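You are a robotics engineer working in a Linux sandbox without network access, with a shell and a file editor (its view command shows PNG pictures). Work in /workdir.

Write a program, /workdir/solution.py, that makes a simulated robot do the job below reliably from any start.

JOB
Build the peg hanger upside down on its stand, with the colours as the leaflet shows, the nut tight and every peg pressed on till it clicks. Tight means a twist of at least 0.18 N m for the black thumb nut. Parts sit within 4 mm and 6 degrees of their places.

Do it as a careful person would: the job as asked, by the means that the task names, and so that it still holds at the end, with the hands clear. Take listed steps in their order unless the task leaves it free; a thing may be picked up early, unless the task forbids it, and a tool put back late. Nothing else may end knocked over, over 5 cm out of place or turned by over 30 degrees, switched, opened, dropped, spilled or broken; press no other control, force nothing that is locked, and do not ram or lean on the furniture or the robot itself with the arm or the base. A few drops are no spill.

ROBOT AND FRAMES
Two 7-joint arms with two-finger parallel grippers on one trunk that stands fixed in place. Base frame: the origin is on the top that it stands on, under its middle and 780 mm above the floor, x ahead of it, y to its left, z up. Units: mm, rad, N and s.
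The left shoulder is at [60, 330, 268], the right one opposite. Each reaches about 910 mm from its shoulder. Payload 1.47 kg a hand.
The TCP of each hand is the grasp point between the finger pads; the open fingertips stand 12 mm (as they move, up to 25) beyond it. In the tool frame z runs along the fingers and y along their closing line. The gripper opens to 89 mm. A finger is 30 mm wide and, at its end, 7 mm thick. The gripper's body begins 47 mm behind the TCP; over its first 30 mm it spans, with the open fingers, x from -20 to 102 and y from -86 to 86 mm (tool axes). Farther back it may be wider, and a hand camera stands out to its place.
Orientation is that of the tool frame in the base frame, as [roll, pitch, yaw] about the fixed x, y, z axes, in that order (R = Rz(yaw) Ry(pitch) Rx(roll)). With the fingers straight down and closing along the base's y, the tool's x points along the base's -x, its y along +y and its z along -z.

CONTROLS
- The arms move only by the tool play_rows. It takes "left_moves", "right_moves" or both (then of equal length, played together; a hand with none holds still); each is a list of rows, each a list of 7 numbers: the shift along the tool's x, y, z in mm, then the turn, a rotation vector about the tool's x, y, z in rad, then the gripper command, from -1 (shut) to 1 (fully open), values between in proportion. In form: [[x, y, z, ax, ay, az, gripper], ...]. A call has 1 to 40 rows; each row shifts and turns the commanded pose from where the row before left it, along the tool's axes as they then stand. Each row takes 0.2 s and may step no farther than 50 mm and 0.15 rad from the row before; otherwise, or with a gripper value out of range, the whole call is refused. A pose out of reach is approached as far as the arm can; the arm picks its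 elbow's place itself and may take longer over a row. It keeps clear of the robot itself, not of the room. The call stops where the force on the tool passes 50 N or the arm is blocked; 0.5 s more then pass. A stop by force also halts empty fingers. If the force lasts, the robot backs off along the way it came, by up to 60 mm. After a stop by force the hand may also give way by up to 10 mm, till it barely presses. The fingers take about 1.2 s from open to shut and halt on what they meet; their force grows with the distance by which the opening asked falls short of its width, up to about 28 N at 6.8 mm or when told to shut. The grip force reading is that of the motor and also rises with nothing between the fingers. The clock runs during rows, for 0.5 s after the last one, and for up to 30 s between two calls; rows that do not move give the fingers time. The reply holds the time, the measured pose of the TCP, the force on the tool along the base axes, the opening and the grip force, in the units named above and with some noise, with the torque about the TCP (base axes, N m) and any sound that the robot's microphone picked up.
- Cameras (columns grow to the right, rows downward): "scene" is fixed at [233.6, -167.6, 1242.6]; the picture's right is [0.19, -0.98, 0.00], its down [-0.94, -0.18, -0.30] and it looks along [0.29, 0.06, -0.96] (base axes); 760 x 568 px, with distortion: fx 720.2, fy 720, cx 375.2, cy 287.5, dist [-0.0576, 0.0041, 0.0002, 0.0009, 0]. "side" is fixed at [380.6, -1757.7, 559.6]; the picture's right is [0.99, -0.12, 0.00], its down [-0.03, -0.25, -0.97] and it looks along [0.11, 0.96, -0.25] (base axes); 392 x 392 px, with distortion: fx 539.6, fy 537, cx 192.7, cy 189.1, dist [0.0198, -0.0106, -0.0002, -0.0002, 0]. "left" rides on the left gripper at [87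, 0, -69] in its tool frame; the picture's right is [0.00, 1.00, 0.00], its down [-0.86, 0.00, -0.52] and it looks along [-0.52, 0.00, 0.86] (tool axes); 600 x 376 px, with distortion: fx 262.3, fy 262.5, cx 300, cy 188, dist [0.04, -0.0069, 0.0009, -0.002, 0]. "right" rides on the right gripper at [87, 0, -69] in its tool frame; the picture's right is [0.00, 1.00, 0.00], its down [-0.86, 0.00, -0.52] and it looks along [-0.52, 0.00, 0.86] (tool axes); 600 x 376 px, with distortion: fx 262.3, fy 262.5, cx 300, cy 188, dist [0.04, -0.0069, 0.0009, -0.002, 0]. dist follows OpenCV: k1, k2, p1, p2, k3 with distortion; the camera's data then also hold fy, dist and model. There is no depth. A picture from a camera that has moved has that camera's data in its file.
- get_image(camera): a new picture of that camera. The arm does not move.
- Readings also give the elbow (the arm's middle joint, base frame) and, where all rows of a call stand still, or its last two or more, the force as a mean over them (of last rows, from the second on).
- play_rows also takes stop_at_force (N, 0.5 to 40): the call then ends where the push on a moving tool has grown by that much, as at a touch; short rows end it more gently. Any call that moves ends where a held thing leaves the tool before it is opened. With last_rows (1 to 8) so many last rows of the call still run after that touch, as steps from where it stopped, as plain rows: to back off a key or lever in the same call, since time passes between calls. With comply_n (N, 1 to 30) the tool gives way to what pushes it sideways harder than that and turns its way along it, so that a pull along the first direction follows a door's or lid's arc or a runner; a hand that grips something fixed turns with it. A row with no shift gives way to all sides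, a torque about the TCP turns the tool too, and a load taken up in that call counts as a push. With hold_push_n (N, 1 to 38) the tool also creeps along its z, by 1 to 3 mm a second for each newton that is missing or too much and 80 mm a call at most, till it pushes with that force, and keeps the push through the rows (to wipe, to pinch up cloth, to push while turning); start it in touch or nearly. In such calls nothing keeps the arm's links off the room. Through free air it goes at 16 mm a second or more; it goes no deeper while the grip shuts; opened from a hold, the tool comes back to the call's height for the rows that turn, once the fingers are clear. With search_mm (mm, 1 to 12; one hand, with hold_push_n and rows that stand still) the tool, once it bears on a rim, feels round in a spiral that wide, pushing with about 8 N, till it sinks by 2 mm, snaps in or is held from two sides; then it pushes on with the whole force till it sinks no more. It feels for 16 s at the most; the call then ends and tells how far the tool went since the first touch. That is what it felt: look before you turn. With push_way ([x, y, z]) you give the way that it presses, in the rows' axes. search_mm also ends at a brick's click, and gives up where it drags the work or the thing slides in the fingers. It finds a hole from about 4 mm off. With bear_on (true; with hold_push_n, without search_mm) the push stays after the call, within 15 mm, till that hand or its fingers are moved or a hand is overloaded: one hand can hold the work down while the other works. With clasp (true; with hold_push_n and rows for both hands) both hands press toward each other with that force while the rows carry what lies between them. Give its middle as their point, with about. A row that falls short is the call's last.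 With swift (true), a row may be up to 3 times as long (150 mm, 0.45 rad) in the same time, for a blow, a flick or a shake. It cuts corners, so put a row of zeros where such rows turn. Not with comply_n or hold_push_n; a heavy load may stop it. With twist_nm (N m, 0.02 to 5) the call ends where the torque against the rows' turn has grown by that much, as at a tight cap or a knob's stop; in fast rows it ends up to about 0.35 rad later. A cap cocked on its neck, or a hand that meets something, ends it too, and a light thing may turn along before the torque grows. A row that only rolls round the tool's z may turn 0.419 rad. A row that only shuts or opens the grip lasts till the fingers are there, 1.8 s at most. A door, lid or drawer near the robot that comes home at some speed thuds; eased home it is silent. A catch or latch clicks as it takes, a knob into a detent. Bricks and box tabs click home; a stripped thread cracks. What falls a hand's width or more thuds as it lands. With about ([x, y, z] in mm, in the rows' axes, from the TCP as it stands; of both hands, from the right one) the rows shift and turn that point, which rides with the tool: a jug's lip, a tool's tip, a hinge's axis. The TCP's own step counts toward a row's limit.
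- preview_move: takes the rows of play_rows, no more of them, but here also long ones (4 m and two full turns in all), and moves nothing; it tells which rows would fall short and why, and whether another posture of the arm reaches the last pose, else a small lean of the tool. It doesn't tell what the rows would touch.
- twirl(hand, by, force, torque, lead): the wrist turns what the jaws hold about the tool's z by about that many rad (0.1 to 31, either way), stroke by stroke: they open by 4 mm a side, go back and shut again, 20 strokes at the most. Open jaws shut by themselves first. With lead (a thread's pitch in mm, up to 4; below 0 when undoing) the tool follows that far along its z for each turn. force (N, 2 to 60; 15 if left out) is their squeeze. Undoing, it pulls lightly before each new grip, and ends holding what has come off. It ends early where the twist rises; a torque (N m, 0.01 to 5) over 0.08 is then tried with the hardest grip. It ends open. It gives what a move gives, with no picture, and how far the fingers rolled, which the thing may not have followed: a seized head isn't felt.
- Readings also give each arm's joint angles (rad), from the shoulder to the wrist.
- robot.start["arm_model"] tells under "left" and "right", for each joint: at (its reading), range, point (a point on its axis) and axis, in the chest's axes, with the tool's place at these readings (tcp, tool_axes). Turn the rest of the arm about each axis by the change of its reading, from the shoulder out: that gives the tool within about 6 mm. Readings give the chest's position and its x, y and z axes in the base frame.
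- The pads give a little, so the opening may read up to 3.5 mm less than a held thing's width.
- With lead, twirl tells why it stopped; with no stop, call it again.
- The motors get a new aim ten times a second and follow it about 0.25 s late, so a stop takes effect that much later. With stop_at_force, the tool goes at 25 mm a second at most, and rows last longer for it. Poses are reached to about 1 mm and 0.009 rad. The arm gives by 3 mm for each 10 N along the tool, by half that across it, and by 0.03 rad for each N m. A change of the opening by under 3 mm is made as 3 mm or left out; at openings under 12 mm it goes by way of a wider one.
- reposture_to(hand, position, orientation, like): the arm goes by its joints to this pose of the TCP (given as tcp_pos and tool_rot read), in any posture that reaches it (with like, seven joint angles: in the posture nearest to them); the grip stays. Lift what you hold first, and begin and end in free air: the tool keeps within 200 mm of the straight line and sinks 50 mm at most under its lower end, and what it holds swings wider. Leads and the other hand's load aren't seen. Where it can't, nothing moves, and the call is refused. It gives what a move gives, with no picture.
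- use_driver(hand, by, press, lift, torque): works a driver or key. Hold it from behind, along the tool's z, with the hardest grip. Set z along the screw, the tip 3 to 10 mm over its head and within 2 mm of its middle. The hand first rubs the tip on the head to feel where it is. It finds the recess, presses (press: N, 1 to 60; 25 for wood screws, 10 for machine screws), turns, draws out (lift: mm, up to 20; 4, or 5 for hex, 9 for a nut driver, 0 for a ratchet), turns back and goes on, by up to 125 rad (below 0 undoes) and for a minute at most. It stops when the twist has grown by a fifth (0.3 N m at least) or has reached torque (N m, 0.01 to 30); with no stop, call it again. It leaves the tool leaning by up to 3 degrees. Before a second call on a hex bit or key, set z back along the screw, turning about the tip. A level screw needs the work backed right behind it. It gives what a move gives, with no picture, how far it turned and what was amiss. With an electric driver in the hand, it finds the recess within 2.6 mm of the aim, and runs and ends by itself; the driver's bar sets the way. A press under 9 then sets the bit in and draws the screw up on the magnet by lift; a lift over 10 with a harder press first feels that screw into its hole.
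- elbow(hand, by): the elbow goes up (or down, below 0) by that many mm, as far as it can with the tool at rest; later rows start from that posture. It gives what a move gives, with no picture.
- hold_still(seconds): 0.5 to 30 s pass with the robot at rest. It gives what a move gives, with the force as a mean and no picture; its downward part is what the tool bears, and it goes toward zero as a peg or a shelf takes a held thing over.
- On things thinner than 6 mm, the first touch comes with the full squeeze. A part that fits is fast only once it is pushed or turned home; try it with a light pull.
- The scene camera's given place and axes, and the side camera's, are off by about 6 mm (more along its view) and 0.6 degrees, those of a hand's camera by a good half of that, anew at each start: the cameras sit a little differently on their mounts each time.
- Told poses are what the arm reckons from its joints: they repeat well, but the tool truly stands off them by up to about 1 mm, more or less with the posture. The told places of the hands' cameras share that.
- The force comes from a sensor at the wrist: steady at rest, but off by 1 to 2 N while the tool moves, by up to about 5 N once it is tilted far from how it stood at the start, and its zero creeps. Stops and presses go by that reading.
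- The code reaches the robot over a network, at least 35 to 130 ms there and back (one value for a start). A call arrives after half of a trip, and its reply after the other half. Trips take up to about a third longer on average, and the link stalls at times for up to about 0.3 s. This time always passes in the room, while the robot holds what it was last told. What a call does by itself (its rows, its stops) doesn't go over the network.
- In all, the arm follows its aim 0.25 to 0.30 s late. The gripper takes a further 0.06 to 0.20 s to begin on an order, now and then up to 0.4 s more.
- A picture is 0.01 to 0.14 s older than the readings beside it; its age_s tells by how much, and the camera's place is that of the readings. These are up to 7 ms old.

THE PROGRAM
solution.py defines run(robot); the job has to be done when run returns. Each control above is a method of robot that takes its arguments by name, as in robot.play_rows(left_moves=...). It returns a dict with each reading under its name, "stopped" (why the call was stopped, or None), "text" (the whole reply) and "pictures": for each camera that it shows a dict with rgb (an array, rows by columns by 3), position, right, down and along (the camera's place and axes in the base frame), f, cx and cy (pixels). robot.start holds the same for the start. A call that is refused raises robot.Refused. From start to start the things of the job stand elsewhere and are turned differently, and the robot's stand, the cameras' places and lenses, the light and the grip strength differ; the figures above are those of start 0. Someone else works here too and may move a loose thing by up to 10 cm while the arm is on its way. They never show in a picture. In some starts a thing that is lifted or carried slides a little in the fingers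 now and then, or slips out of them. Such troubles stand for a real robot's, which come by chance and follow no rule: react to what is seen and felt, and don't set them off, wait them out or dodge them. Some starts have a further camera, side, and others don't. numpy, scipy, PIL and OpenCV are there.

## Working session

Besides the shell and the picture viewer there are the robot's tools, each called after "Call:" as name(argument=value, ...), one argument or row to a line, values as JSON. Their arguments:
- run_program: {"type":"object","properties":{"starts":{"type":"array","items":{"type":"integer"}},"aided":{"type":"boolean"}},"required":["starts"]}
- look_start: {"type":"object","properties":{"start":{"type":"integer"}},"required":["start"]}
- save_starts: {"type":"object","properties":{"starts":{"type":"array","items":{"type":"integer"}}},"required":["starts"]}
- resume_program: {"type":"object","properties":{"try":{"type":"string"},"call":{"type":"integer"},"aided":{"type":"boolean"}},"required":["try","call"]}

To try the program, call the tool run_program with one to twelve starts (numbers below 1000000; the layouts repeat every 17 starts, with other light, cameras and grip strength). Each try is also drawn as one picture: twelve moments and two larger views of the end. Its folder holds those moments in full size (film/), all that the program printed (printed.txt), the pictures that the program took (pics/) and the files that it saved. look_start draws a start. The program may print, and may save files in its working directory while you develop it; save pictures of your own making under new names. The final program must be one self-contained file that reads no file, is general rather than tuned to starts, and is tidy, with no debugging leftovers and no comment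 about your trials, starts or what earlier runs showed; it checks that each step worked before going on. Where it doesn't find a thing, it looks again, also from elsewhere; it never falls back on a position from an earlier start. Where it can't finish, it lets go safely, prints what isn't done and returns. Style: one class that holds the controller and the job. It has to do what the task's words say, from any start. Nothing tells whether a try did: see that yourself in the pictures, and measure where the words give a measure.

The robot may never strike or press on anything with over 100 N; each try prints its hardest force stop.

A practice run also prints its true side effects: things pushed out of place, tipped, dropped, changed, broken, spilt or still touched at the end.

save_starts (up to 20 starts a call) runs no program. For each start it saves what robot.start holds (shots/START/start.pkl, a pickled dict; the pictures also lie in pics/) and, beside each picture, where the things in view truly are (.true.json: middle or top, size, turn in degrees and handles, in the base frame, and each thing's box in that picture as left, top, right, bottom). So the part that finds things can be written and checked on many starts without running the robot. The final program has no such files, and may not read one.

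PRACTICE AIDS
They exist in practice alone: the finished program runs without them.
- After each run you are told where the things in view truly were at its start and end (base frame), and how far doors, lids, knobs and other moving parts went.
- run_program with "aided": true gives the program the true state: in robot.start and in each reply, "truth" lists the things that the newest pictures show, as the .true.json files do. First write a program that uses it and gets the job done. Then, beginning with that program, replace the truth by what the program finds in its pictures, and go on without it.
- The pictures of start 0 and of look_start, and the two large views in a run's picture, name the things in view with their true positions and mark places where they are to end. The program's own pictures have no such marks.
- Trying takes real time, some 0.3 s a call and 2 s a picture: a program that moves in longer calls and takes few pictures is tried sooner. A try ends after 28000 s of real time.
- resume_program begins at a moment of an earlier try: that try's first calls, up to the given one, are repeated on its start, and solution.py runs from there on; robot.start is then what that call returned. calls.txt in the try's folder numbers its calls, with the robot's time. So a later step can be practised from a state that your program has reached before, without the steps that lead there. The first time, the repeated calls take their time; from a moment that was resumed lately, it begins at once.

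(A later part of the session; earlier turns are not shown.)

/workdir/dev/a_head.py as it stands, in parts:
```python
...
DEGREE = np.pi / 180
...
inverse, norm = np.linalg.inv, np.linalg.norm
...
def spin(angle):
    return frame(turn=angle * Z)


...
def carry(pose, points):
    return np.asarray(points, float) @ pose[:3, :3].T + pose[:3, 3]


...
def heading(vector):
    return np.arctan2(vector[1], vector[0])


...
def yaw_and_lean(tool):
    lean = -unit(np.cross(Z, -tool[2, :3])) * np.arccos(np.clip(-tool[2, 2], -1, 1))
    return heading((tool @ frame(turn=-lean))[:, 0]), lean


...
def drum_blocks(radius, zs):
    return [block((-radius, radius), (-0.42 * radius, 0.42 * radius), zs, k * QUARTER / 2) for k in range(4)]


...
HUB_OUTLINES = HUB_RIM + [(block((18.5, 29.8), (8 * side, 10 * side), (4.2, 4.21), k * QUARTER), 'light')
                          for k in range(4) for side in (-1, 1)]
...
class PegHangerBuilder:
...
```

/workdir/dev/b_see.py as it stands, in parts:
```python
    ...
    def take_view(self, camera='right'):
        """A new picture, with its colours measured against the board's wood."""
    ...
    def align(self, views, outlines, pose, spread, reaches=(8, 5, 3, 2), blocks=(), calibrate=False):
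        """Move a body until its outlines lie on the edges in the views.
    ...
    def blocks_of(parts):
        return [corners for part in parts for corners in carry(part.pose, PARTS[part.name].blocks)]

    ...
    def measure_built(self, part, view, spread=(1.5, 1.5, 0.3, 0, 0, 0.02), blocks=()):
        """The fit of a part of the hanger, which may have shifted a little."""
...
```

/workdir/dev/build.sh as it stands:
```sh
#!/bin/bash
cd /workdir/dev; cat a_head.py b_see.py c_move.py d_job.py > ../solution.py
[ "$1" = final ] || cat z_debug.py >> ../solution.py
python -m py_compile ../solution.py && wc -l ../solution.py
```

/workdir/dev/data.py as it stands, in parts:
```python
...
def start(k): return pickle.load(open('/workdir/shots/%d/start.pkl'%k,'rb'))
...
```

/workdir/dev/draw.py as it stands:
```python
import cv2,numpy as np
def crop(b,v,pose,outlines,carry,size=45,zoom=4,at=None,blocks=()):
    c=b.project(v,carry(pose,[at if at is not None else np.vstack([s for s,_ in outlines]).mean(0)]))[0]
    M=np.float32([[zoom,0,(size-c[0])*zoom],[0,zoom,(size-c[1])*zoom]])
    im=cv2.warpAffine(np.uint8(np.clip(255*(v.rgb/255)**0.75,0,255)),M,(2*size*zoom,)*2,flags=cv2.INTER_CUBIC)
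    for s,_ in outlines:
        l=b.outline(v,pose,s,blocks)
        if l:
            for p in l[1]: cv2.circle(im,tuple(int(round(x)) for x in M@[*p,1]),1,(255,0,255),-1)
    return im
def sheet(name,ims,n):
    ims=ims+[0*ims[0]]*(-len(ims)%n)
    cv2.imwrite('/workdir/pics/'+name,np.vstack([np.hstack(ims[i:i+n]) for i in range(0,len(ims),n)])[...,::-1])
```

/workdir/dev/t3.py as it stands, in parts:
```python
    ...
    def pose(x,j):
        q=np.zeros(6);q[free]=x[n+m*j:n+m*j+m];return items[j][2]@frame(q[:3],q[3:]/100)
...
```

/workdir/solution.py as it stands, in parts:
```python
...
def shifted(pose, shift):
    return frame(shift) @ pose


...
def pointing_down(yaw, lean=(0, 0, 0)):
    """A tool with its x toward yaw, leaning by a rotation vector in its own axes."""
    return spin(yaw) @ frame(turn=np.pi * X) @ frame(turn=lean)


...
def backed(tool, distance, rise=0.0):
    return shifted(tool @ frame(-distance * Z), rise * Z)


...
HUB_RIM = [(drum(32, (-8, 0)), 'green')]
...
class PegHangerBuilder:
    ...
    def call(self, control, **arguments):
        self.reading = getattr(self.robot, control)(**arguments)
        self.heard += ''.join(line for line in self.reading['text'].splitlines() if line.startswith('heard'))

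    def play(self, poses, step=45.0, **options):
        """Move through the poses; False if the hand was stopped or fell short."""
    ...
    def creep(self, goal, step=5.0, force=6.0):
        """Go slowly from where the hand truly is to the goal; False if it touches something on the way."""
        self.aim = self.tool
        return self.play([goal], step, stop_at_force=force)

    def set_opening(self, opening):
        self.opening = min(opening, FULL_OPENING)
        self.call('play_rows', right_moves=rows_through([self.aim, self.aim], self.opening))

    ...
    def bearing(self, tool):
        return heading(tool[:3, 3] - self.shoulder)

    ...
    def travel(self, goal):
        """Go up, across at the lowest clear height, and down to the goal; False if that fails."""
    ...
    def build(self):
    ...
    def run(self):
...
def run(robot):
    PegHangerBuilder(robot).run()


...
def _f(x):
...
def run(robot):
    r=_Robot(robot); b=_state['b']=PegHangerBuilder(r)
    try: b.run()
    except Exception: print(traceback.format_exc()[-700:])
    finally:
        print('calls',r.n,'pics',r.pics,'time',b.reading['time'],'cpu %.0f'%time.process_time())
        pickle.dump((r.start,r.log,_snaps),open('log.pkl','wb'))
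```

```bash
cd /workdir; cat > dev/tr.sh <<'E'
#!/bin/bash
# tr.sh RUN PATTERN [width]
grep -E "$2" /workdir/runs/$1*/trace.txt | sed 's/^ *//; s/ pic [0-9]* [0-9.]*s$//' | cut -c1-${3:-170}
E
chmod +x dev/tr.sh; dev/tr.sh 013 "lower|measure_hub|sits" 140 | sed -n '8,20p'; sed -n '/> mount disc/,$p' runs/013_start8/trace.txt | grep -v -E "travel|fetch|w 89|sits" | sed 's/^ *//; s/ pic [0-9]* [0-9.]*s$//; s/play_ //' | cut -c1-190 | sed -n '12,200p'
```

```text
= measure_hub [.] -> True fit(P(489.9 -38.2 89.7 y90.3 t0.0) 1.00 n89) fit(P(489.9 -38.2 89.7 y90.5 t0.0) 0.81 n131)
= lower P(490.6 -118.2 89.7 y-89.5 t0.0) -> -0.31 
= sits armP(490.7 -117.6 89.7 y-89.5 t0.0)s1.02 -> True 
= measure_hub [.] -> True fit(P(489.6 -38.3 89.7 y90.5 t0.0) 0.94 n48) fit(P(489.6 -38.4 89.7 y90.7 t0.0) 0.86 n79)
= lower P(569.6 -37.4 89.7 y0.7 t0.0) -> -0.67 
= sits armP(568.6 -37.1 89.7 y0.9 t0.0)s1.03 -> True 
= measure_hub [.] -> True fit(P(488.8 -38.5 89.7 y90.7 t0.0) 0.97 n33) fit(P(488.7 -38.5 89.7 y90.6 t0.0) 0.62 n32)
= lower P(488.7 -38.5 101.7 y105.6 t0.0) -> -0.79 
= sits discP(489.0 -38.8 101.7 y105.6 t0.0)s1.03 -> True 
= measure_hub [.] -> False fit(P(489.4 -38.6 89.7 y90.6 t0.0) 0.77 n10) fit(P(489.6 -38.5 89.7 y90.6 t0.0) 0.92 n12)
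= lower P(488.7 -38.5 117.7 y90.6 t0.0) -> 3.52 
= measure_hub [.] -> False fit(P(489.3 -38.6 89.7 y90.6 t0.0) 0.80 n8) fit(P(489.3 -38.6 89.7 y90.6 t0.0) 0.80 n8)
= lower P(488.7 -38.5 117.7 y105.6 t0.0) -> -2.49 
< pick -> True 
> insert [24] call 117
#118 t221 [482.5, -43.7, 228.6] F [-0.4, 0.2, 0.0] w 53.9 j7 -0.25 
= measure_grip . -> True fit(T(484.4 -41.7 213.6 y46.0 p11 r-0) 0.85 n88) fit(T(484.6 -41.4 213.8 y46.0 p11 r-0) 0.83 n88) now P(480.7 -45.3 202.4 y105.9 t0.4)TRUE [481.0, -45.0, 207.0] y-29
= measure_hub [.] -> True fit(P(488.8 -38.5 89.7 y90.7 t0.0) 0.97 n33) fit(P(488.7 -38.5 89.7 y90.6 t0.0) 0.62 n32)
#120 t224 [490.8, -37.9, 172.9] F [-0.2, 0.3, -0.2] w 53.9 j7 -0.26 
#121 t226 [490.2, -36.5, 166.8] F [-0.3, 0.5, -0.1] w 53.9 j7 -0.24 
#122 t227 [490.6, -36.7, 164.1] F [-0.3, 0.3, -0.2] w 53.9 j7 -0.27 
#123 t228 [491.2, -37.0, 160.3] F [0.2, 0.2, -0.2] w 53.9 j7 -0.25 
#124 t236 [491.3, -36.9, 127.1] F [0.2, 1.0, 0.7] w 53.9 j7 -0.27 stopped in row 36 (right hand): touch
= lower P(488.7 -38.5 101.7 y105.6 t0.0) -> -0.79 
< insert -> seatP(488.7 -38.5 101.7 y105.6 t0.0) 
#125 t237 [491.3, -36.9, 127.0] F [-0.6, 0.6, -0.1] w 65.7 j7 -0.27 
#126 t239 [490.9, -36.9, 147.0] F [-0.4, 0.2, -0.4] w 65.7 j7 -0.26 
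#127 t240 [484.0, -43.9, 201.6] F [-0.6, 0.7, -0.3] w 65.7 j7 -0.25 
= release -> discP(489.4 -38.7 100.9 y105.9 t0.1)s1.03 
= measure_built discP(489.0 -38.9 101.6 y105.6 t0.0)s1.03 -> True fit(P(489.0 -38.9 101.6 y105.6 t0.0) 0.71 n45)TRUE [489.0, -38.0, 105.0] y-28.0 t0 d[ 0.   0.9 -0.6]
= measure_built discP(489.0 -38.8 101.7 y105.6 t0.0)s1.03 -> True fit(P(489.0 -38.8 101.7 y105.6 t0.0) 0.71 n45)TRUE [489.0, -38.0, 105.0] y-28.0 t0 d[-0.   0.8 -0.7]
< mount -> discP(489.0 -38.8 101.7 y105.6 t0.0)s1.03 
> mount nut [24] call 128
> pick nutP(489.0 -210.2 9.2 y44.7 t0.0)s0.97 [24] call 128
= plan nutP(489.0 -210.2 9.2 y44.7 t0.0)s0.97 -> grasp(c14 o42 T(1.2 1.2 31.0 y45.0 p28 r-0)) 
#129 t244 [487.6, -239.2, 149.7] F [-0.4, 0.1, 0.4] w 41.5 j7 -1.99 
#130 t245 [488.2, -239.6, 97.3] F [-0.4, 0.1, 0.4] w 41.5 j7 -2.12 
#132 t246 [489.5, -234.2, 88.1] F [-0.5, 0.2, 0.4] w 41.5 j7 -2.13 
#133 t249 [489.7, -217.4, 56.5] F [-0.5, -0.1, 0.4] w 41.5 j7 -2.20 
#134 t251 [490.1, -209.2, 40.9] F [-0.2, -0.1, 0.4] w 41.5 j7 -2.23 
#135 t252 [489.9, -208.8, 41.1] F [-0.6, 0.2, 0.9] w 27.3 j7 -2.23 
#136 t254 [489.8, -209.0, 52.7] F [-0.8, 0.1, 0.1] w 27.3 j7 -2.19 
#137 t255 [489.7, -233.6, 99.4] F [-0.7, -0.2, -0.1] w 27.3 j7 -2.10 
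< pick -> True 
> insert [24] call 137
#138 t258 [507.9, -56.0, 228.0] F [-1.1, 0.1, 0.2] w 27.3 j7 -2.16 
= measure_grip . -> True fit(T(502.9 -51.4 214.8 y135.1 p28 r0) 0.41 n23) fit(T(502.9 -51.6 213.4 y135.1 p28 r0) 0.54 n31) now P(508.8 -57.4 194.6 y90.2 t0.4)TRUE [508.0, -57.0, 203.0] y-33.
= measure_hub [.] -> False fit(P(489.4 -38.6 89.7 y90.6 t0.0) 0.77 n10) fit(P(489.6 -38.5 89.7 y90.6 t0.0) 0.92 n12)
#140 t262 [487.2, -37.9, 179.7] F [-0.5, 0.1, 0.3] w 27.3 j7 -2.19 
#141 t263 [488.1, -37.3, 174.6] F [-0.8, 0.4, 0.5] w 27.3 j7 -2.19 
#142 t264 [488.0, -37.0, 170.6] F [-0.8, 0.0, 0.2] w 27.3 j7 -2.21 
#143 t265 [487.3, -38.1, 166.9] F [-0.6, 0.4, 0.4] w 27.3 j7 -2.19 
#144 t269 [488.4, -37.5, 154.7] F [-0.1, 1.1, 1.0] w 27.3 j7 -2.21 stopped in row 16 (right hand): touch
= lower P(488.7 -38.5 117.7 y90.6 t0.0) -> 3.52 
#145 t271 [487.5, -37.8, 176.5] F [-0.7, 0.2, 0.5] w 27.3 j7 -2.18 
#146 t272 [511.7, -51.9, 229.4] F [-1.0, 0.1, 0.3] w 27.3 j7 -2.34 
= measure_grip . -> True fit(T(505.2 -48.6 216.1 y150.6 p28 r-0) 0.61 n35) fit(T(506.3 -49.2 213.1 y150.6 p26 r-0) 0.60 n35) now P(513.0 -52.9 195.9 y105.5 t0.2)TRUE [512.0, -52.0, 204.0] y-
= measure_hub [.] -> False fit(P(489.3 -38.6 89.7 y90.6 t0.0) 0.80 n8) fit(P(489.3 -38.6 89.7 y90.6 t0.0) 0.80 n8)
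#148 t276 [487.2, -37.5, 179.7] F [-0.8, 0.1, 0.3] w 27.3 j7 -2.36 
#149 t277 [487.5, -37.6, 174.7] F [-0.5, 0.2, 0.3] w 27.3 j7 -2.35 
#150 t278 [487.3, -37.7, 170.4] F [-0.9, 0.2, 0.4] w 27.3 j7 -2.36 
#151 t279 [487.3, -37.7, 167.4] F [-0.7, 0.0, 0.3] w 27.3 j7 -2.37 
#152 t284 [488.6, -37.5, 148.7] F [0.4, 1.2, 0.6] w 27.3 j7 -2.38 stopped in row 22 (right hand): touch
= lower P(488.7 -38.5 117.7 y105.6 t0.0) -> -2.49 
< insert -> seatP(488.7 -38.5 117.7 y105.6 t0.0) 
#153 t285 [487.7, -38.2, 148.6] F [-0.8, 0.2, 0.8] w 39.1 j7 -2.38 
#154 t287 [488.1, -37.3, 168.4] F [-0.9, 0.1, 0.3] w 39.1 j7 -2.36 
#155 t288 [510.3, -50.3, 217.4] F [-0.9, 0.4, 0.1] w 39.1 j7 -2.33 
= release -> nutP(489.8 -38.5 115.2 y105.7 t0.1)s0.97 
= measure_built nutP(489.4 -38.6 118.1 y105.6 t0.0)s0.97 -> True fit(P(489.4 -38.6 118.1 y105.6 t0.0) 0.97 n38)TRUE [490.0, -38.0, 123.0] y-16.0 t0 d[ 0.6  0.6 -1.6]
= measure_built nutP(489.4 -38.6 117.7 y105.6 t0.0)s0.97 -> True fit(P(489.4 -38.6 117.7 y105.6 t0.0) 0.97 n38)TRUE [490.0, -38.0, 123.0] y-16.0 t0 d[ 0.6  0.6 -1.2]
< mount -> nutP(489.4 -38.6 117.7 y105.6 t0.0)s0.97 
> tighten nutP(489.4 -38.6 117.7 y105.6 t0.0)s0.97 call 156
#157 t293 [490.0, -37.8, 211.3] F [-0.9, 0.5, -0.2] w 41.9 j7 -0.02 
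= measure_built nutP(489.7 -37.9 117.6 y105.6 t0.0)s0.97 -> True fit(P(489.7 -37.9 117.6 y105.6 t0.0) 0.93 n42)TRUE [490.0, -38.0, 123.0] y-16.0 t0 d[ 0.3 -0.1 -1.1]
#159 t295 [489.1, -38.1, 171.1] F [-0.5, 0.5, 0.1] w 41.9 j7 -0.02 
#160 t297 [490.4, -38.0, 156.9] F [-0.4, 0.7, -0.1] w 41.9 j7 -0.04 
#161 t299 [489.3, -37.7, 146.4] F [-0.4, 0.4, 0.1] w 41.9 j7 -0.04 
#162 twirl t352 [490.0, -38.1, 144.5] F [-0.4, 0.5, -0.6] w 41.9 j7 0.36 fingers rolled: 13.003 | strokes: 6
#163 t353 [490.6, -37.7, 209.9] F [-0.2, 0.5, -0.3] w 41.9 j7 0.39 
#164 t355 [490.1, -38.1, 208.8] F [-0.1, 0.4, -0.5] w 41.9 j7 -0.05 
= measure_built nutP(490.3 -38.2 114.9 y105.6 t0.0)s0.97 -> True fit(P(490.3 -38.2 114.9 y105.6 t0.0) 0.91 n43)TRUE [490.0, -38.0, 120.0] y-41.0 t0 d[-0.3  0.2 -1.4]
#166 t358 [489.5, -38.0, 169.0] F [-0.6, 0.8, -0.1] w 41.9 j7 -0.06 
#167 t360 [490.4, -37.9, 154.3] F [-0.2, 0.7, 0.0] w 41.9 j7 -0.05 
#168 t362 [490.7, -38.6, 143.7] F [0.0, 0.9, 0.0] w 41.9 j7 -0.07 
#169 twirl t414 [490.3, -37.8, 141.6] F [-0.6, 0.6, -0.3] w 40.0 j7 0.36 fingers rolled: 13.003 | strokes: 6
#170 t416 [490.5, -37.8, 206.7] F [-0.4, 0.4, -0.2] w 40.0 j7 0.39 
#171 t418 [490.7, -38.7, 205.9] F [-0.5, 0.6, -0.5] w 40.0 j7 -0.05 
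= measure_built nutP(490.0 -37.9 112.3 y105.6 t0.0)s0.97 -> True fit(P(490.0 -37.9 112.3 y105.6 t0.0) 1.00 n44)TRUE [490.0, -38.0, 118.0] y-60.0 t0 d[-0.  -0.1 -0.8]
#173 t420 [490.1, -37.8, 165.8] F [-0.5, 0.5, -0.2] w 40.0 j7 -0.05 
#174 t422 [490.1, -37.7, 150.8] F [-0.5, 0.6, -0.2] w 40.0 j7 -0.05 
#175 t424 [490.4, -38.0, 142.6] F [-0.5, 0.5, -0.3] w 40.0 j7 -0.06 
#176 twirl t474 [490.6, -38.4, 140.4] F [-0.8, 0.6, -0.4] w 41.9 j7 1.56 fingers rolled: 11.868 | strokes: 6 | stopped: the twist at the wrist rose to the torque asked for
#177 t476 [490.8, -38.2, 205.6] F [-0.3, 0.6, -0.4] w 41.9 j7 1.59 
= measure_built nutP(490.2 -38.8 109.7 y105.6 t0.0)s0.97 -> True fit(P(490.2 -38.8 109.7 y105.6 t0.0) 0.96 n24)TRUE [490.0, -38.0, 115.0] y-30.0 t0 d[-0.2  0.8 -1.2]
< tighten -> None 
> mount red [8] call 178
> pick redP(674.9 214.7 9.3 y51.9 t0.0)s0.91 [8] call 178
= plan redP(674.9 214.7 9.3 y51.9 t0.0)s0.91 -> grasp(c19 o26 T(-9.0 0.0 56.8 y-0.0 p40 r0)) 
#179 t481 [643.1, 175.6, 149.7] F [-0.6, 0.1, -0.1] w 26.0 j7 -0.18 
#180 t482 [642.3, 175.4, 115.4] F [-0.6, -0.1, 0.0] w 26.0 j7 -0.18 
#182 t483 [642.9, 183.5, 105.9] F [0.0, 0.3, -0.1] w 26.0 j7 0.04 
#183 t486 [659.4, 199.6, 77.6] F [-0.4, 0.0, 0.2] w 26.0 j7 0.02 
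#184 t488 [668.5, 208.5, 64.6] F [-0.3, 0.0, 0.3] w 26.0 j7 0.03 
#185 t489 [668.5, 208.4, 64.5] F [-0.3, 0.0, 0.2] w 12.1 j7 0.03 
#186 t491 [668.3, 208.5, 76.6] F [-0.4, 0.1, -0.1] w 12.1 j7 0.03 
#187 t492 [643.3, 184.6, 116.1] F [-0.6, 0.1, 0.1] w 12.1 j7 0.04 
< pick -> True 
> insert [8] call 187
#188 t496 [455.8, -71.6, 245.3] F [-0.7, -0.2, 0.2] w 12.1 j7 -1.18 
= measure_grip . -> True fit(T(462.2 -65.8 233.8 y44.7 p41 r-0) 0.46 n6) fit(T(464.1 -63.9 233.3 y44.7 p40 r-0) 0.50 n7) now P(462.3 -65.2 188.0 y44.7 t0.5)TRUE [463.0, -64.0, 220.0] y45.0 t
= measure_built nutP(489.8 -38.4 109.7 y44.7 t0.0)s0.97 -> True fit(P(489.8 -38.4 109.7 y44.7 t0.0) 1.00 n22)TRUE [490.0, -38.0, 115.0] y-30.0 t0 d[ 0.2  0.4 -1.2]
#190 t499 [483.0, -45.2, 203.3] F [-0.7, 0.2, 0.1] w 12.1 j7 -1.23 
#191 t500 [484.3, -44.4, 198.1] F [-0.5, -0.2, 0.4] w 12.1 j7 -1.24 
#192 t501 [482.9, -44.3, 194.7] F [-0.3, 0.1, 0.3] w 12.1 j7 -1.26 
#193 t502 [484.0, -44.3, 191.5] F [-0.3, 0.2, 0.2] w 12.1 j7 -1.27 
#194 t506 [483.9, -44.5, 181.1] F [-0.7, -0.1, 1.0] w 12.1 j7 -1.33 stopped in row 15 (right hand): touch
= lower P(489.8 -38.4 124.7 y44.7 t0.0) -> -1.03 
< insert -> seatP(489.8 -38.4 124.7 y44.7 t0.0) 
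> press call 194
#195 t507 [484.3, -44.3, 180.8] F [-1.9, -0.2, 8.4] w 12.1 j7 -1.36 
#196 t508 [484.6, -44.2, 180.3] F [-3.3, -2.6, 14.3] w 12.1 j7 -1.37 
#197 t510 [484.5, -44.4, 180.1] F [-3.8, -0.6, 18.9] w 12.1 j7 -1.41 
#198 t511 [483.8, -44.4, 179.2] F [-2.4, -1.1, 24.4] w 12.1 j7 -1.44 heard: snap
#199 t512 [483.6, -44.7, 180.4] F [0.2, 0.3, -0.8] w 12.1 j7 -1.36 
< press -> True 
#200 t513 [483.7, -44.7, 180.4] F [-0.3, -0.2, -0.1] w 23.9 j7 -1.36 
#201 t515 [483.5, -45.1, 201.1] F [-0.6, 0.4, 0.4] w 23.9 j7 -1.25 
#202 t516 [458.5, -70.5, 243.1] F [-0.4, 0.1, 0.2] w 23.9 j7 -1.18 
= release -> redP(489.6 -38.4 123.0 y45.1 t0.2)s0.91 
= measure_built redP(489.9 -38.1 124.6 y44.8 t0.1)s0.91 -> True fit(P(489.9 -38.1 124.6 y44.8 t0.1) 0.88 n21)TRUE [490.0, -37.0, 154.0] y45.0 t0 d[ 0.1  1.1 -0.6]
= measure_built redP(489.8 -38.1 124.7 y44.8 t0.0)s0.91 -> True fit(P(489.8 -38.1 124.7 y44.8 t0.0) 0.92 n22)TRUE [490.0, -37.0, 154.0] y45.0 t0 d[ 0.2  1.1 -0.7]
< mount -> redP(489.8 -38.1 124.7 y44.8 t0.0)s0.91 
> mount yellow [32] call 203
> pick yellowP(843.6 160.3 0.2 y42.9 t0.0)s0.82 [32] call 203
= plan yellowP(843.6 160.3 0.2 y42.9 t0.0)s0.82 -> None 
= plan yellowP(843.6 160.3 0.2 y42.9 t0.0)s0.82 -> None 
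#204 t520 [323.5, -259.0, 246.3] F [-0.9, 0.6, 0.0] w 88.7 j7 -1.04 
```

```bash
cd /workdir/dev; cat > rl.py <<'E'
import pickle,glob,sys,numpy as np,cv2
np.set_printoptions(precision=2,suppress=True,linewidth=170)
def load(run):
    d=glob.glob('/workdir/runs/%s*'%run)[0];s,L,snaps=pickle.load(open(d+'/log.pkl','rb'));return s,[l for l in L if l[0]!='preview_move'],snaps
E
python - <<'E'
from rl import *
s,L,_=load('013')
for i,(n,k,d) in enumerate(L,1):
    if i>150 and (n=='get_image' or n=='twirl' or i in(161,163,170,175,177)): print(i,n,[(t['centre'][:2],t['yaw']) for t in d.get('truth',[]) if 'arm' in t['name']],d.get('right_wrist_torque'))
print(L[175][2]['text'])
E
```

```text
156 get_image [([569.0, -36.0], 1.0), ([491.0, -117.0], -89.0), ([490.0, 42.0], 89.0), ([410.0, -39.0], -180.0)] None
158 get_image [([569.0, -36.0], 1.0), ([491.0, -117.0], -89.0), ([490.0, 42.0], 89.0), ([410.0, -39.0], -180.0)] None
161 play_rows [([569.0, -36.0], 1.0), ([491.0, -117.0], -89.0), ([490.0, 42.0], 89.0), ([410.0, -39.0], -180.0)] [-0.07, -0.04, -0.01]
162 twirl [([570.0, -37.0], 2.0), ([490.0, -118.0], -89.0), ([490.0, 42.0], 90.0), ([410.0, -38.0], -179.0)] [-0.11, -0.05, 0.0]
163 play_rows [([570.0, -37.0], 2.0), ([490.0, -118.0], -89.0), ([490.0, 42.0], 90.0), ([410.0, -38.0], -179.0)] [-0.1, -0.02, -0.02]
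165 get_image [([570.0, -37.0], 2.0), ([490.0, -118.0], -89.0), ([490.0, 42.0], 90.0), ([410.0, -38.0], -179.0)] None
169 twirl [([571.0, -37.0], 2.0), ([490.0, -117.0], -89.0), ([491.0, 43.0], 90.0), ([410.0, -38.0], -178.0)] [-0.1, -0.08, -0.02]
170 play_rows [([571.0, -37.0], 2.0), ([490.0, -117.0], -89.0), ([491.0, 43.0], 90.0), ([410.0, -38.0], -178.0)] [-0.08, -0.06, -0.03]
172 get_image [([571.0, -37.0], 2.0), ([490.0, -117.0], -89.0), ([491.0, 43.0], 90.0), ([410.0, -38.0], -178.0)] None
175 play_rows [([571.0, -37.0], 2.0), ([490.0, -117.0], -89.0), ([491.0, 43.0], 90.0), ([410.0, -38.0], -178.0)] [-0.1, -0.07, -0.02]
176 twirl [([570.0, -32.0], 5.0), ([495.0, -117.0], -86.0), ([486.0, 42.0], 94.0), ([410.0, -43.0], -175.0)] [-0.11, -0.12, -0.03]
177 play_rows [([570.0, -32.0], 5.0), ([495.0, -117.0], -86.0), ([486.0, 42.0], 94.0), ([410.0, -43.0], -175.0)] [-0.11, -0.03, -0.02]
178 get_image [([570.0, -32.0], 5.0), ([495.0, -117.0], -86.0), ([486.0, 42.0], 94.0), ([410.0, -43.0], -175.0)] None
181 get_image [([570.0, -32.0], 5.0), ([495.0, -117.0], -86.0), ([486.0, 42.0], 94.0), ([410.0, -43.0], -175.0)] None
189 get_image [([570.0, -32.0], 5.0), ([495.0, -117.0], -86.0), ([486.0, 42.0], 94.0), ([410.0, -43.0], -175.0)] None
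203 get_image [([571.0, -33.0], 4.0), ([494.0, -117.0], -87.0), ([487.0, 43.0], 93.0), ([410.0, -41.0], -176.0)] None
205 get_image [([571.0, -33.0], 4.0), ([494.0, -117.0], -87.0), ([487.0, 43.0], 93.0), ([410.0, -41.0], -176.0)] None
time: 473.7
left_tcp_pos: [375.9, 576.5, 372.8]
left_tool_rot: [3.14, 0.0, 3.142]
left_ft_force: [-0.2, -0.1, -0.3]
left_mean force: [-0.11, -0.02, -0.33]
left_wrist_torque: [0.01, -0.03, -0.01]
left_grip_width: 88.7
left_grasp_force: 0.1
left_joint angles: [-0.782, -0.255, 0.101, 1.89, 0.026, 1.504, 2.456]
left_elbow: [47.1, 310.0, 565.0]
right_tcp_pos: [490.6, -38.4, 140.4]
right_tool_rot: [3.138, 0.004, -1.065]
right_ft_force: [-0.8, 0.6, -0.4]
right_mean force: [-0.72, 0.62, -0.33]
right_wrist_torque: [-0.11, -0.12, -0.03]
right_grip_width: 41.9
right_grasp_force: 0.2
right_joint angles: [0.965, 0.286, -0.398, 1.967, 0.141, 0.92, 1.559]
right_elbow: [150.0, -236.1, 535.9]
chest position: [-0.0, -0.2, 267.9]
chest axes: [[1.0, 0.0, 0.0], [0.0, 1.0, 0.0], [0.0, 0.0, 1.0]]
fingers rolled: 11.868
strokes: 6
stopped: the twist at the wrist rose to the torque asked for
```

```bash
cd /workdir/dev; cat >> rl.py <<'E'
exec("".join(open("/workdir/dev/"+f).read() for f in ("a_head.py","b_see.py","c_move.py","d_job.py")))
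from draw import crop,sheet
class Replay:
    def __init__(s,start): s.start=start
    def get_image(s,camera): return {'pictures':{camera:s.pic}}
    def preview_move(s,**k): return {'text':''}
class Run:
    def __init__(s,run):
        s.start,s.L,s.snaps=load(run);s.b=PegHangerBuilder(Replay(s.start))
        s.pics=[i for i,l in enumerate(s.L,1) if l[0]=='get_image']
    def state(s,call):
        s.b.__dict__.update(pickle.loads(s.snaps[max([k for k in s.snaps if k<=call] or [min(s.snaps)])]));return s.b
    def view(s,call):
        n,k,d=s.L[call-1];p=dict(d['pictures'][k['camera']]);p['rgb']=cv2.imdecode(p['rgb'],1);s.b.robot.pic=p
        s.b.reading=next((l[2] for l in s.L[:call][::-1] if l[0]!='get_image'),s.start);return s.b.take_view(k['camera'])
    def truth(s,call,name): return [t for t in s.L[call-1][2].get('truth',[]) if name in t['name']]
E
python - <<'E'
from rl import *
r=Run('013');b=r.state(156);ims=[]
for c in (156,158,165,172,178,203):
    v=r.view(c);ims.append(crop(b,v,b.hub,[],carry,size=75,zoom=3,at=(0,0,5)))
sheet('c3_d.png',ims,3)
E
```

```text
(no output)
```

View /workdir/pics/c3_d.png

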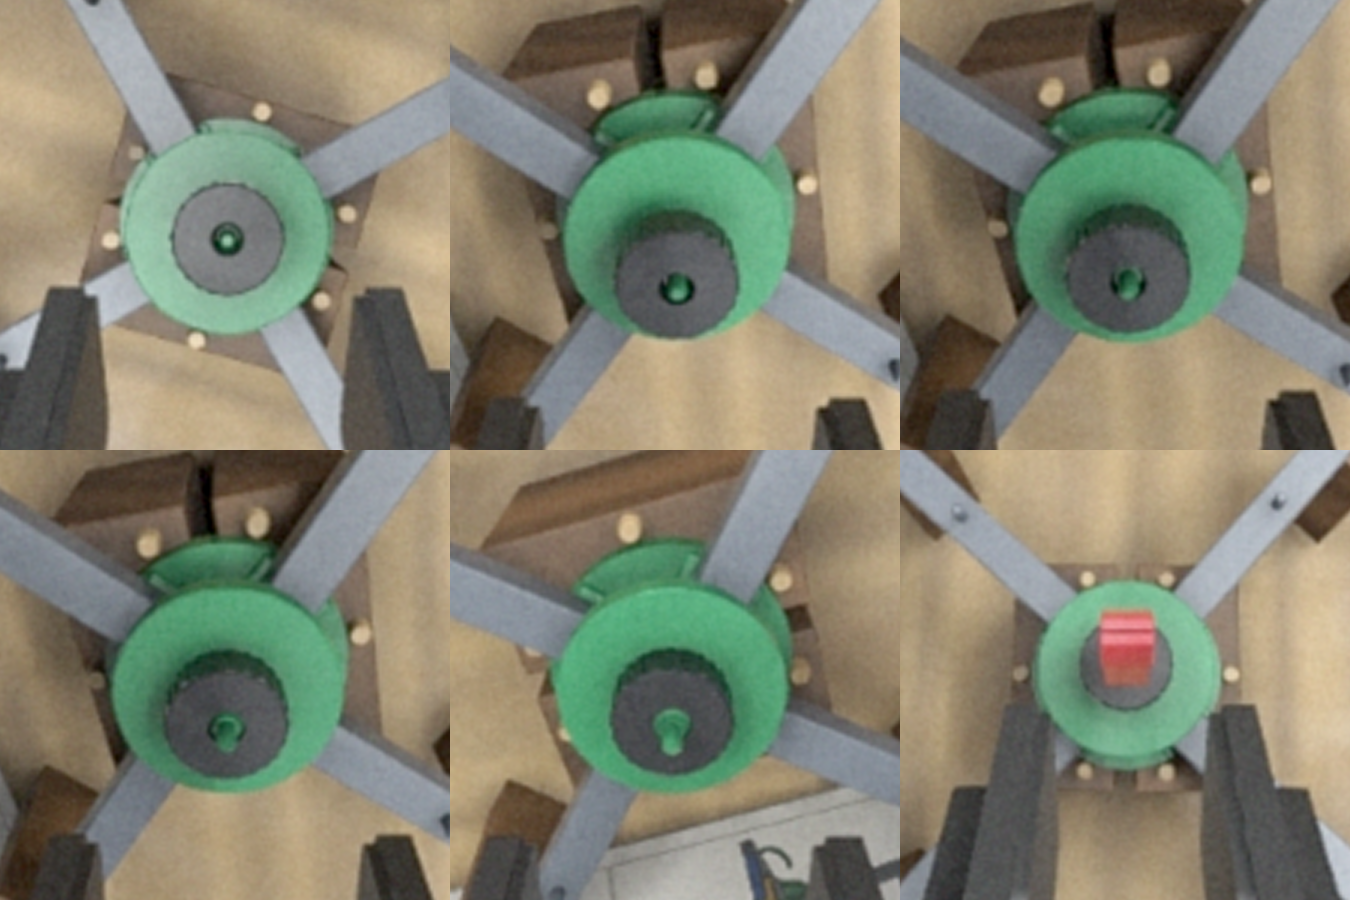

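```bash
cd /workdir/dev; python - <<'E'
from rl import *
r=Run('013');b=r.state(156);ims=[]
arms=[p for p in b.built if p.name=='arm'];disc=b.built[4];nut=b.built[5]
print(b.stand[:3,3],heading(b.stand[:,0])/DEGREE)
for c in (158,165,172,178):
    v=r.view(c)
    if c==178:
        for a in arms: a.pose=b.hub@spin(4*DEGREE)@inverse(b.hub)@a.pose
    for p in arms+[disc]: b.measure_built(p,v)
    blocks=b.blocks_of(arms)+list(carry(disc.pose,drum_blocks(26,(1.5,6.5))))
    o=[]
    for y0 in (-6,-3,0,3):
        f=b.align([v],HUB_OUTLINES,b.hub@spin(y0*DEGREE),(1.5,1.5,0,0,0,0.05),(3,3,2,2),blocks);o.append('%.1f(%.2f,%d)'%(heading(f.pose[:,0])/DEGREE,f.support,f.count))
    print(c,o,f.pose[:2,3],[round(heading(a.pose[:,0])/DEGREE,1) for a in arms],[(round(heading(h)/DEGREE,1),round(norm(h),1)) for h in [carry(a.pose,(-59,0,0))[:2]-f.pose[:2,3] for a in arms]])
    ims.append(crop(b,v,f.pose,HUB_OUTLINES,carry,size=40,zoom=8,at=(-12,12,5) if c<178 else (-20,0,5),blocks=blocks))
sheet('c3_e.png',ims,2)
E
```

```text
[490.1  -37.8   89.24] 44.733652708048425
158 ['84.1(0.64,23)', '88.7(0.71,25)', '90.4(0.72,23)', '93.0(0.64,21)'] [489.12 -38.31] [np.float64(89.5), np.float64(-179.7), np.float64(-89.4), np.float64(1.0)] [(np.float64(90.1), np.float64(20.5)), (np.float64(-178.0), np.float64(20.0)), (np.float64(-87.3), np.float64(20.1)), (np.float64(1.6), np.float64(20.8))]
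165 ['84.7(0.77,23)', '87.2(0.74,26)', '90.4(0.78,25)', '94.3(0.71,25)'] [489.46 -38.54] [np.float64(90.2), np.float64(-179.4), np.float64(-89.0), np.float64(1.7)] [(np.float64(85.7), np.float64(20.8)), (np.float64(178.8), np.float64(20.4)), (np.float64(-90.0), np.float64(20.0)), (np.float64(-2.1), np.float64(21.2))]
172 ['84.8(0.75,24)', '87.1(0.74,25)', '90.6(0.68,21)', '94.5(0.71,24)'] [489.37 -38.31] [np.float64(90.4), np.float64(-179.2), np.float64(-89.1), np.float64(1.6)] [(np.float64(86.1), np.float64(21.1)), (np.float64(178.4), np.float64(20.3)), (np.float64(-90.5), np.float64(20.0)), (np.float64(-1.8), np.float64(21.7))]
178 ['85.1(0.85,28)', '89.0(0.94,29)', '90.6(0.94,32)', '92.9(0.94,29)'] [489.57 -38.42] [np.float64(94.5), np.float64(-175.5), np.float64(-85.7), np.float64(4.9)] [(np.float64(88.3), np.float64(21.4)), (np.float64(-178.1), np.float64(20.4)), (np.float64(-87.3), np.float64(20.3)), (np.float64(0.2), np.float64(21.1))]
```

View /workdir/pics/c3_e.png

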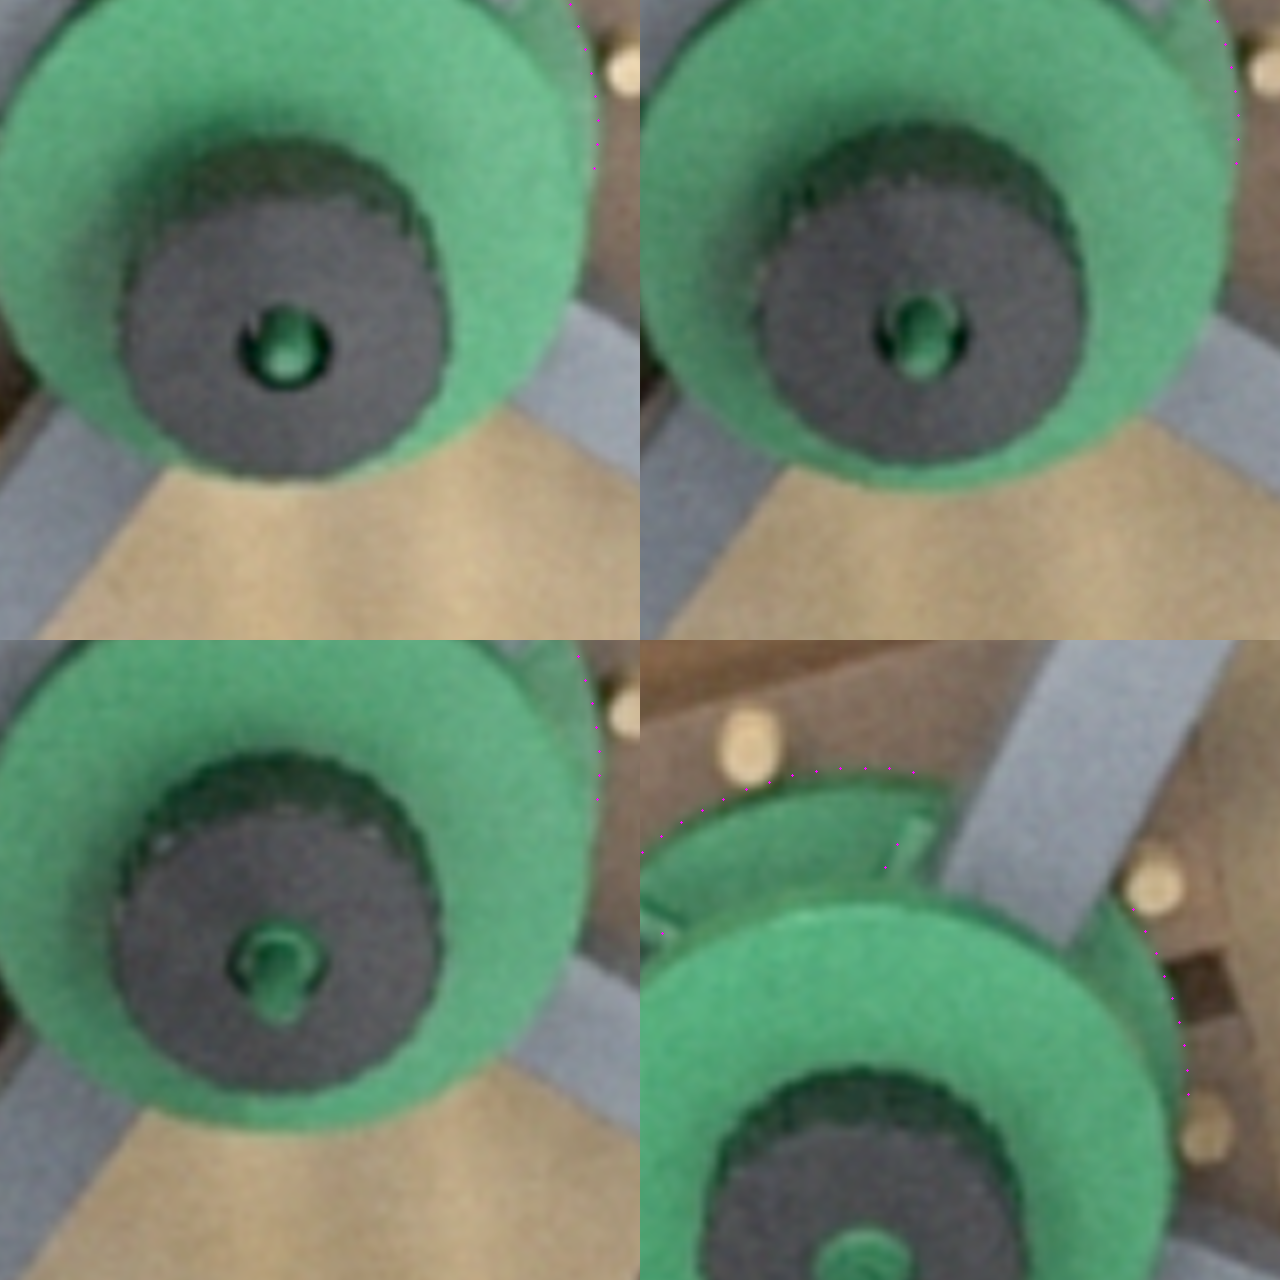

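```bash
cd /workdir/dev; cat > mk.py <<'E'
"""mk.py RUN CALL [probe.py]: a dev build that resumes from the snapshot of RUN at CALL"""
import sys,glob,pickle,base64,subprocess
subprocess.run(['/workdir/dev/build.sh'])
s,L,snaps=pickle.load(open(glob.glob('/workdir/runs/%s*'%sys.argv[1])[0]+'/log.pkl','rb'))
print('snapshots',sorted(snaps));c=int(sys.argv[2]);c=max(k for k in snaps if k<=c)
src=open('/workdir/solution.py').read()
body=open(sys.argv[3]).read() if len(sys.argv)>3 else 'def probe(b): b.run()\n'
src=src.replace('    try: b.run()\n','    try: _restore(b); probe(b)\n').replace('b=_state[\'b\']=PegHangerBuilder(r)','b=_state[\'b\']=PegHangerBuilder.__new__(PegHangerBuilder); b.robot=r; r.n=%d'%int(sys.argv[2]))
src+='''
def _restore(b):
    import base64
    b.__dict__.update(pickle.loads(base64.b64decode(%r)))
    b.reading={**b.reading,**{k:v for k,v in b.robot.start.items() if k!='pictures'}}; b.aim=b.tool
'''%base64.b64encode(pickle.dumps({k:({a:x for a,x in v.items() if a not in('pictures','truth')} if k=='reading' else v) for k,v in pickle.loads(snaps[c]).items()})).decode()+body
open('/workdir/solution.py','w').write(src)
E
cat > p_hub.py <<'E'
def probe(b):
    def look():
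        for k in (0,):
            v=b.take_view()
            rim=b.align([v],HUB_RIM,b.hub,(1.5,1.5,0,0,0,0),(5,3))
            fits=[b.align([v],HUB_OUTLINES,rim.pose@spin(a*DEGREE),(1,1,0,0,0,.03),(3,2,2)) for a in range(-12,13,3)]
            f=max(fits,key=lambda f:f.support);print('hub',_f(f),[round(x.support,2) for x in fits])
    for sign in (1,-1,1):
        tool=shifted(pointing_down(b.bearing(b.hub)),b.hub[:3,3]+(14+25)*Z)
        b.opening=24;b.travel(backed(tool,60));b.creep(backed(tool,10));b.creep(tool,2);b.set_opening(0)
        print('w',b.width,b.reading['right_wrist_torque'])
        b.call('play_rows',right_moves=[[0,0,0,0,0,sign*0.015,-1]]*30,twist_nm=0.05)
        print(sign,_f(b.tool),b.reading['right_wrist_torque'],b.reading['stopped'],b.force)
        b.aim=b.tool;b.set_opening(24);b.play([backed(b.aim,55)],15);look()
E
python mk.py 013 28 p_hub.py; head -30 ../runs/013_start8/calls.txt | tail -5 | cut -c1-150
```

```text
1162 ../solution.py
snapshots [28, 48, 68, 88, 108, 128, 156, 178, 203]
26 44.0 s play_rows
27 45.1 s play_rows
28 45.2 s get_image
29 54.7 s preview_move
30 56.6 s play_rows
```

Call:
resume_program(
  try="013_start8",
  call=28,
  aided=true,
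)

```text
start 8: the program ran to its end; ended at 84 s after 24 calls; force stops 0; side effects: none; picture: runs/014_start8/film.png
truly, at the start (base frame, mm): grey hanger arm middle [242.0, -230.0, 19.0], turned -146.0 degrees; grey hanger arm middle [331.0, -377.0, 19.0], turned 123.0 degrees; grey hanger arm middle [411.0, -144.0, 19.0], turned -26.0 degrees; grey hanger arm middle [362.0, -255.0, 19.0], turned 45.0 degrees; green clamp disc middle [433.0, -328.0, 13.0], turned -90.0 degrees; black thumb nut middle [490.0, -210.0, 16.0], turned -79.0 degrees; yellow swivel peg middle [689.0, 32.0, 39.0], turned 45.0 degrees; yellow swivel peg middle [732.0, 74.0, 39.0], turned 45.0 degrees; yellow swivel peg middle [774.0, 117.0, 39.0], turned 45.0 degrees; yellow swivel peg middle [640.0, 82.0, 39.0], turned 45.0 degrees; blue swivel peg middle [682.0, 124.0, 39.0], turned 45.0 degrees; blue swivel peg middle [725.0, 166.0, 39.0], turned 44.0 degrees; blue swivel peg middle [590.0, 132.0, 39.0], turned 45.0 degrees; blue swivel peg middle [633.0, 174.0, 39.0], turned 45.0 degrees; red swivel peg middle [676.0, 216.0, 39.0], turned 45.0 degrees; spray nozzle middle [404.0, 641.0, 199.0], turned to 90.0 degrees (shut 0.0, open 90.0)
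truly, at the end (base frame, mm): grey hanger arm middle [242.0, -230.0, 19.0], turned -146.0 degrees; grey hanger arm middle [331.0, -377.0, 19.0], turned 123.0 degrees; grey hanger arm middle [411.0, -144.0, 19.0], turned -26.0 degrees; grey hanger arm middle [362.0, -255.0, 19.0], turned 45.0 degrees; green clamp disc middle [433.0, -328.0, 13.0], turned -90.0 degrees; black thumb nut middle [490.0, -210.0, 16.0], turned -79.0 degrees; yellow swivel peg middle [689.0, 32.0, 39.0], turned 45.0 degrees; yellow swivel peg middle [732.0, 74.0, 39.0], turned 45.0 degrees; yellow swivel peg middle [774.0, 117.0, 39.0], turned 45.0 degrees; yellow swivel peg middle [640.0, 82.0, 39.0], turned 45.0 degrees; blue swivel peg middle [682.0, 124.0, 39.0], turned 45.0 degrees; blue swivel peg middle [725.0, 166.0, 39.0], turned 44.0 degrees; blue swivel peg middle [590.0, 132.0, 39.0], turned 45.0 degrees; blue swivel peg middle [633.0, 174.0, 39.0], turned 45.0 degrees; red swivel peg middle [676.0, 216.0, 39.0], turned 45.0 degrees; green hanger hub middle [491.0, -37.0, 73.0], turned 43.0 degrees
truly, parts that move: spray nozzle turns from 0 (shut) to 90 (open) degrees: 90 at the start, 90 to 90 on the way, 90 at the end
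w 7.8 [-0.04, -0.05, 0.01]
1 T(490.6 -37.8 129.3 y32.1 p-0 r0) [-0.06, 0.05, 0.01] stopped in row 4 (right hand): the torque grew by the amount asked; the commanded pose is now the measured one [0.1 0.3 0.1]
hub fit(P(490.3 -37.8 89.7 y88.6 t0.0) 0.89 n139) [np.float64(0.62), np.float64(0.6), np.float64(0.88), np.float64(0.88), np.float64(0.89), np.float64(0.87), np.float64(0.58), np.float64(0.61), np.float64(0.62)]
w 7.8 [0.02, -0.01, 0.01]
-1 T(490.7 -37.6 129.0 y37.2 p-0 r0) [0.01, -0.03, 0.0] stopped in row 6 (right hand): the torque grew by the amount asked; the commanded pose is now the measured one [-0.1  0.   0. ]
hub fit(P(490.2 -38.2 89.7 y91.0 t0.0) 0.88 n138) [np.float64(0.58), np.float64(0.63), np.float64(0.61), np.float64(0.87), np.float64(0.88), np.float64(0.87), np.float64(0.86), np.float64(0.61), np.float64(0.6)]
w 7.8 [-0.06, 0.01, 0.01]
1 T(490.4 -38.0 128.3 y30.7 p0 r0) [-0.03, -0.04, 0.01] stopped in row 6 (right hand): the torque grew by the amount asked; the commanded pose is now the measured one [-0.3  0.1 -0.3]
hub fit(P(490.3 -37.9 89.7 y87.9 t0.0) 0.90 n142) [np.float64(0.61), np.float64(0.62), np.float64(0.9), np.float64(0.9), np.float64(0.89), np.float64(0.89), np.float64(0.61), np.float64(0.64), np.float64(0.62)]
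calls 52 pics 3 time 83.8 cpu 1
```

```bash
cd /workdir/dev; cat > p_hub.py <<'E'
def probe(b):
    def look():
        v=b.take_view()
        rim=b.align([v],HUB_RIM,b.hub,(1.5,1.5,0,0,0,0),(5,3))
        fits=[b.align([v],HUB_OUTLINES,rim.pose@spin(a*DEGREE),(1,1,0,0,0,.03),(3,2,2)) for a in range(-12,13,3)]
        return _f(max(fits,key=lambda f:f.support))
    tool=shifted(pointing_down(b.bearing(b.hub)),b.hub[:3,3]+(14+25)*Z)
    b.opening=24;b.travel(backed(tool,60));b.creep(backed(tool,10));b.creep(tool,2);b.set_opening(0)
    for sign in (1,-1):
        for i in range(12):
            b.call('play_rows',right_moves=[[0,0,0,0,0,sign*0.03,-1]]+[[0,0,0,0,0,0,-1]]*2)
            tz=b.reading['right_wrist_torque'][2]
            print(sign,'%.1f'%(yaw_and_lean(b.tool)[0]/DEGREE),tz,b.force,look() if i%2==0 or abs(tz)>.1 else '')
            if tz*sign>0.12: break
    b.aim=b.tool;b.set_opening(24);b.play([backed(b.aim,55)],15);print(look())
E
python mk.py 013 28 p_hub.py
```

```text
1162 ../solution.py
snapshots [28, 48, 68, 88, 108, 128, 156, 178, 203]
```

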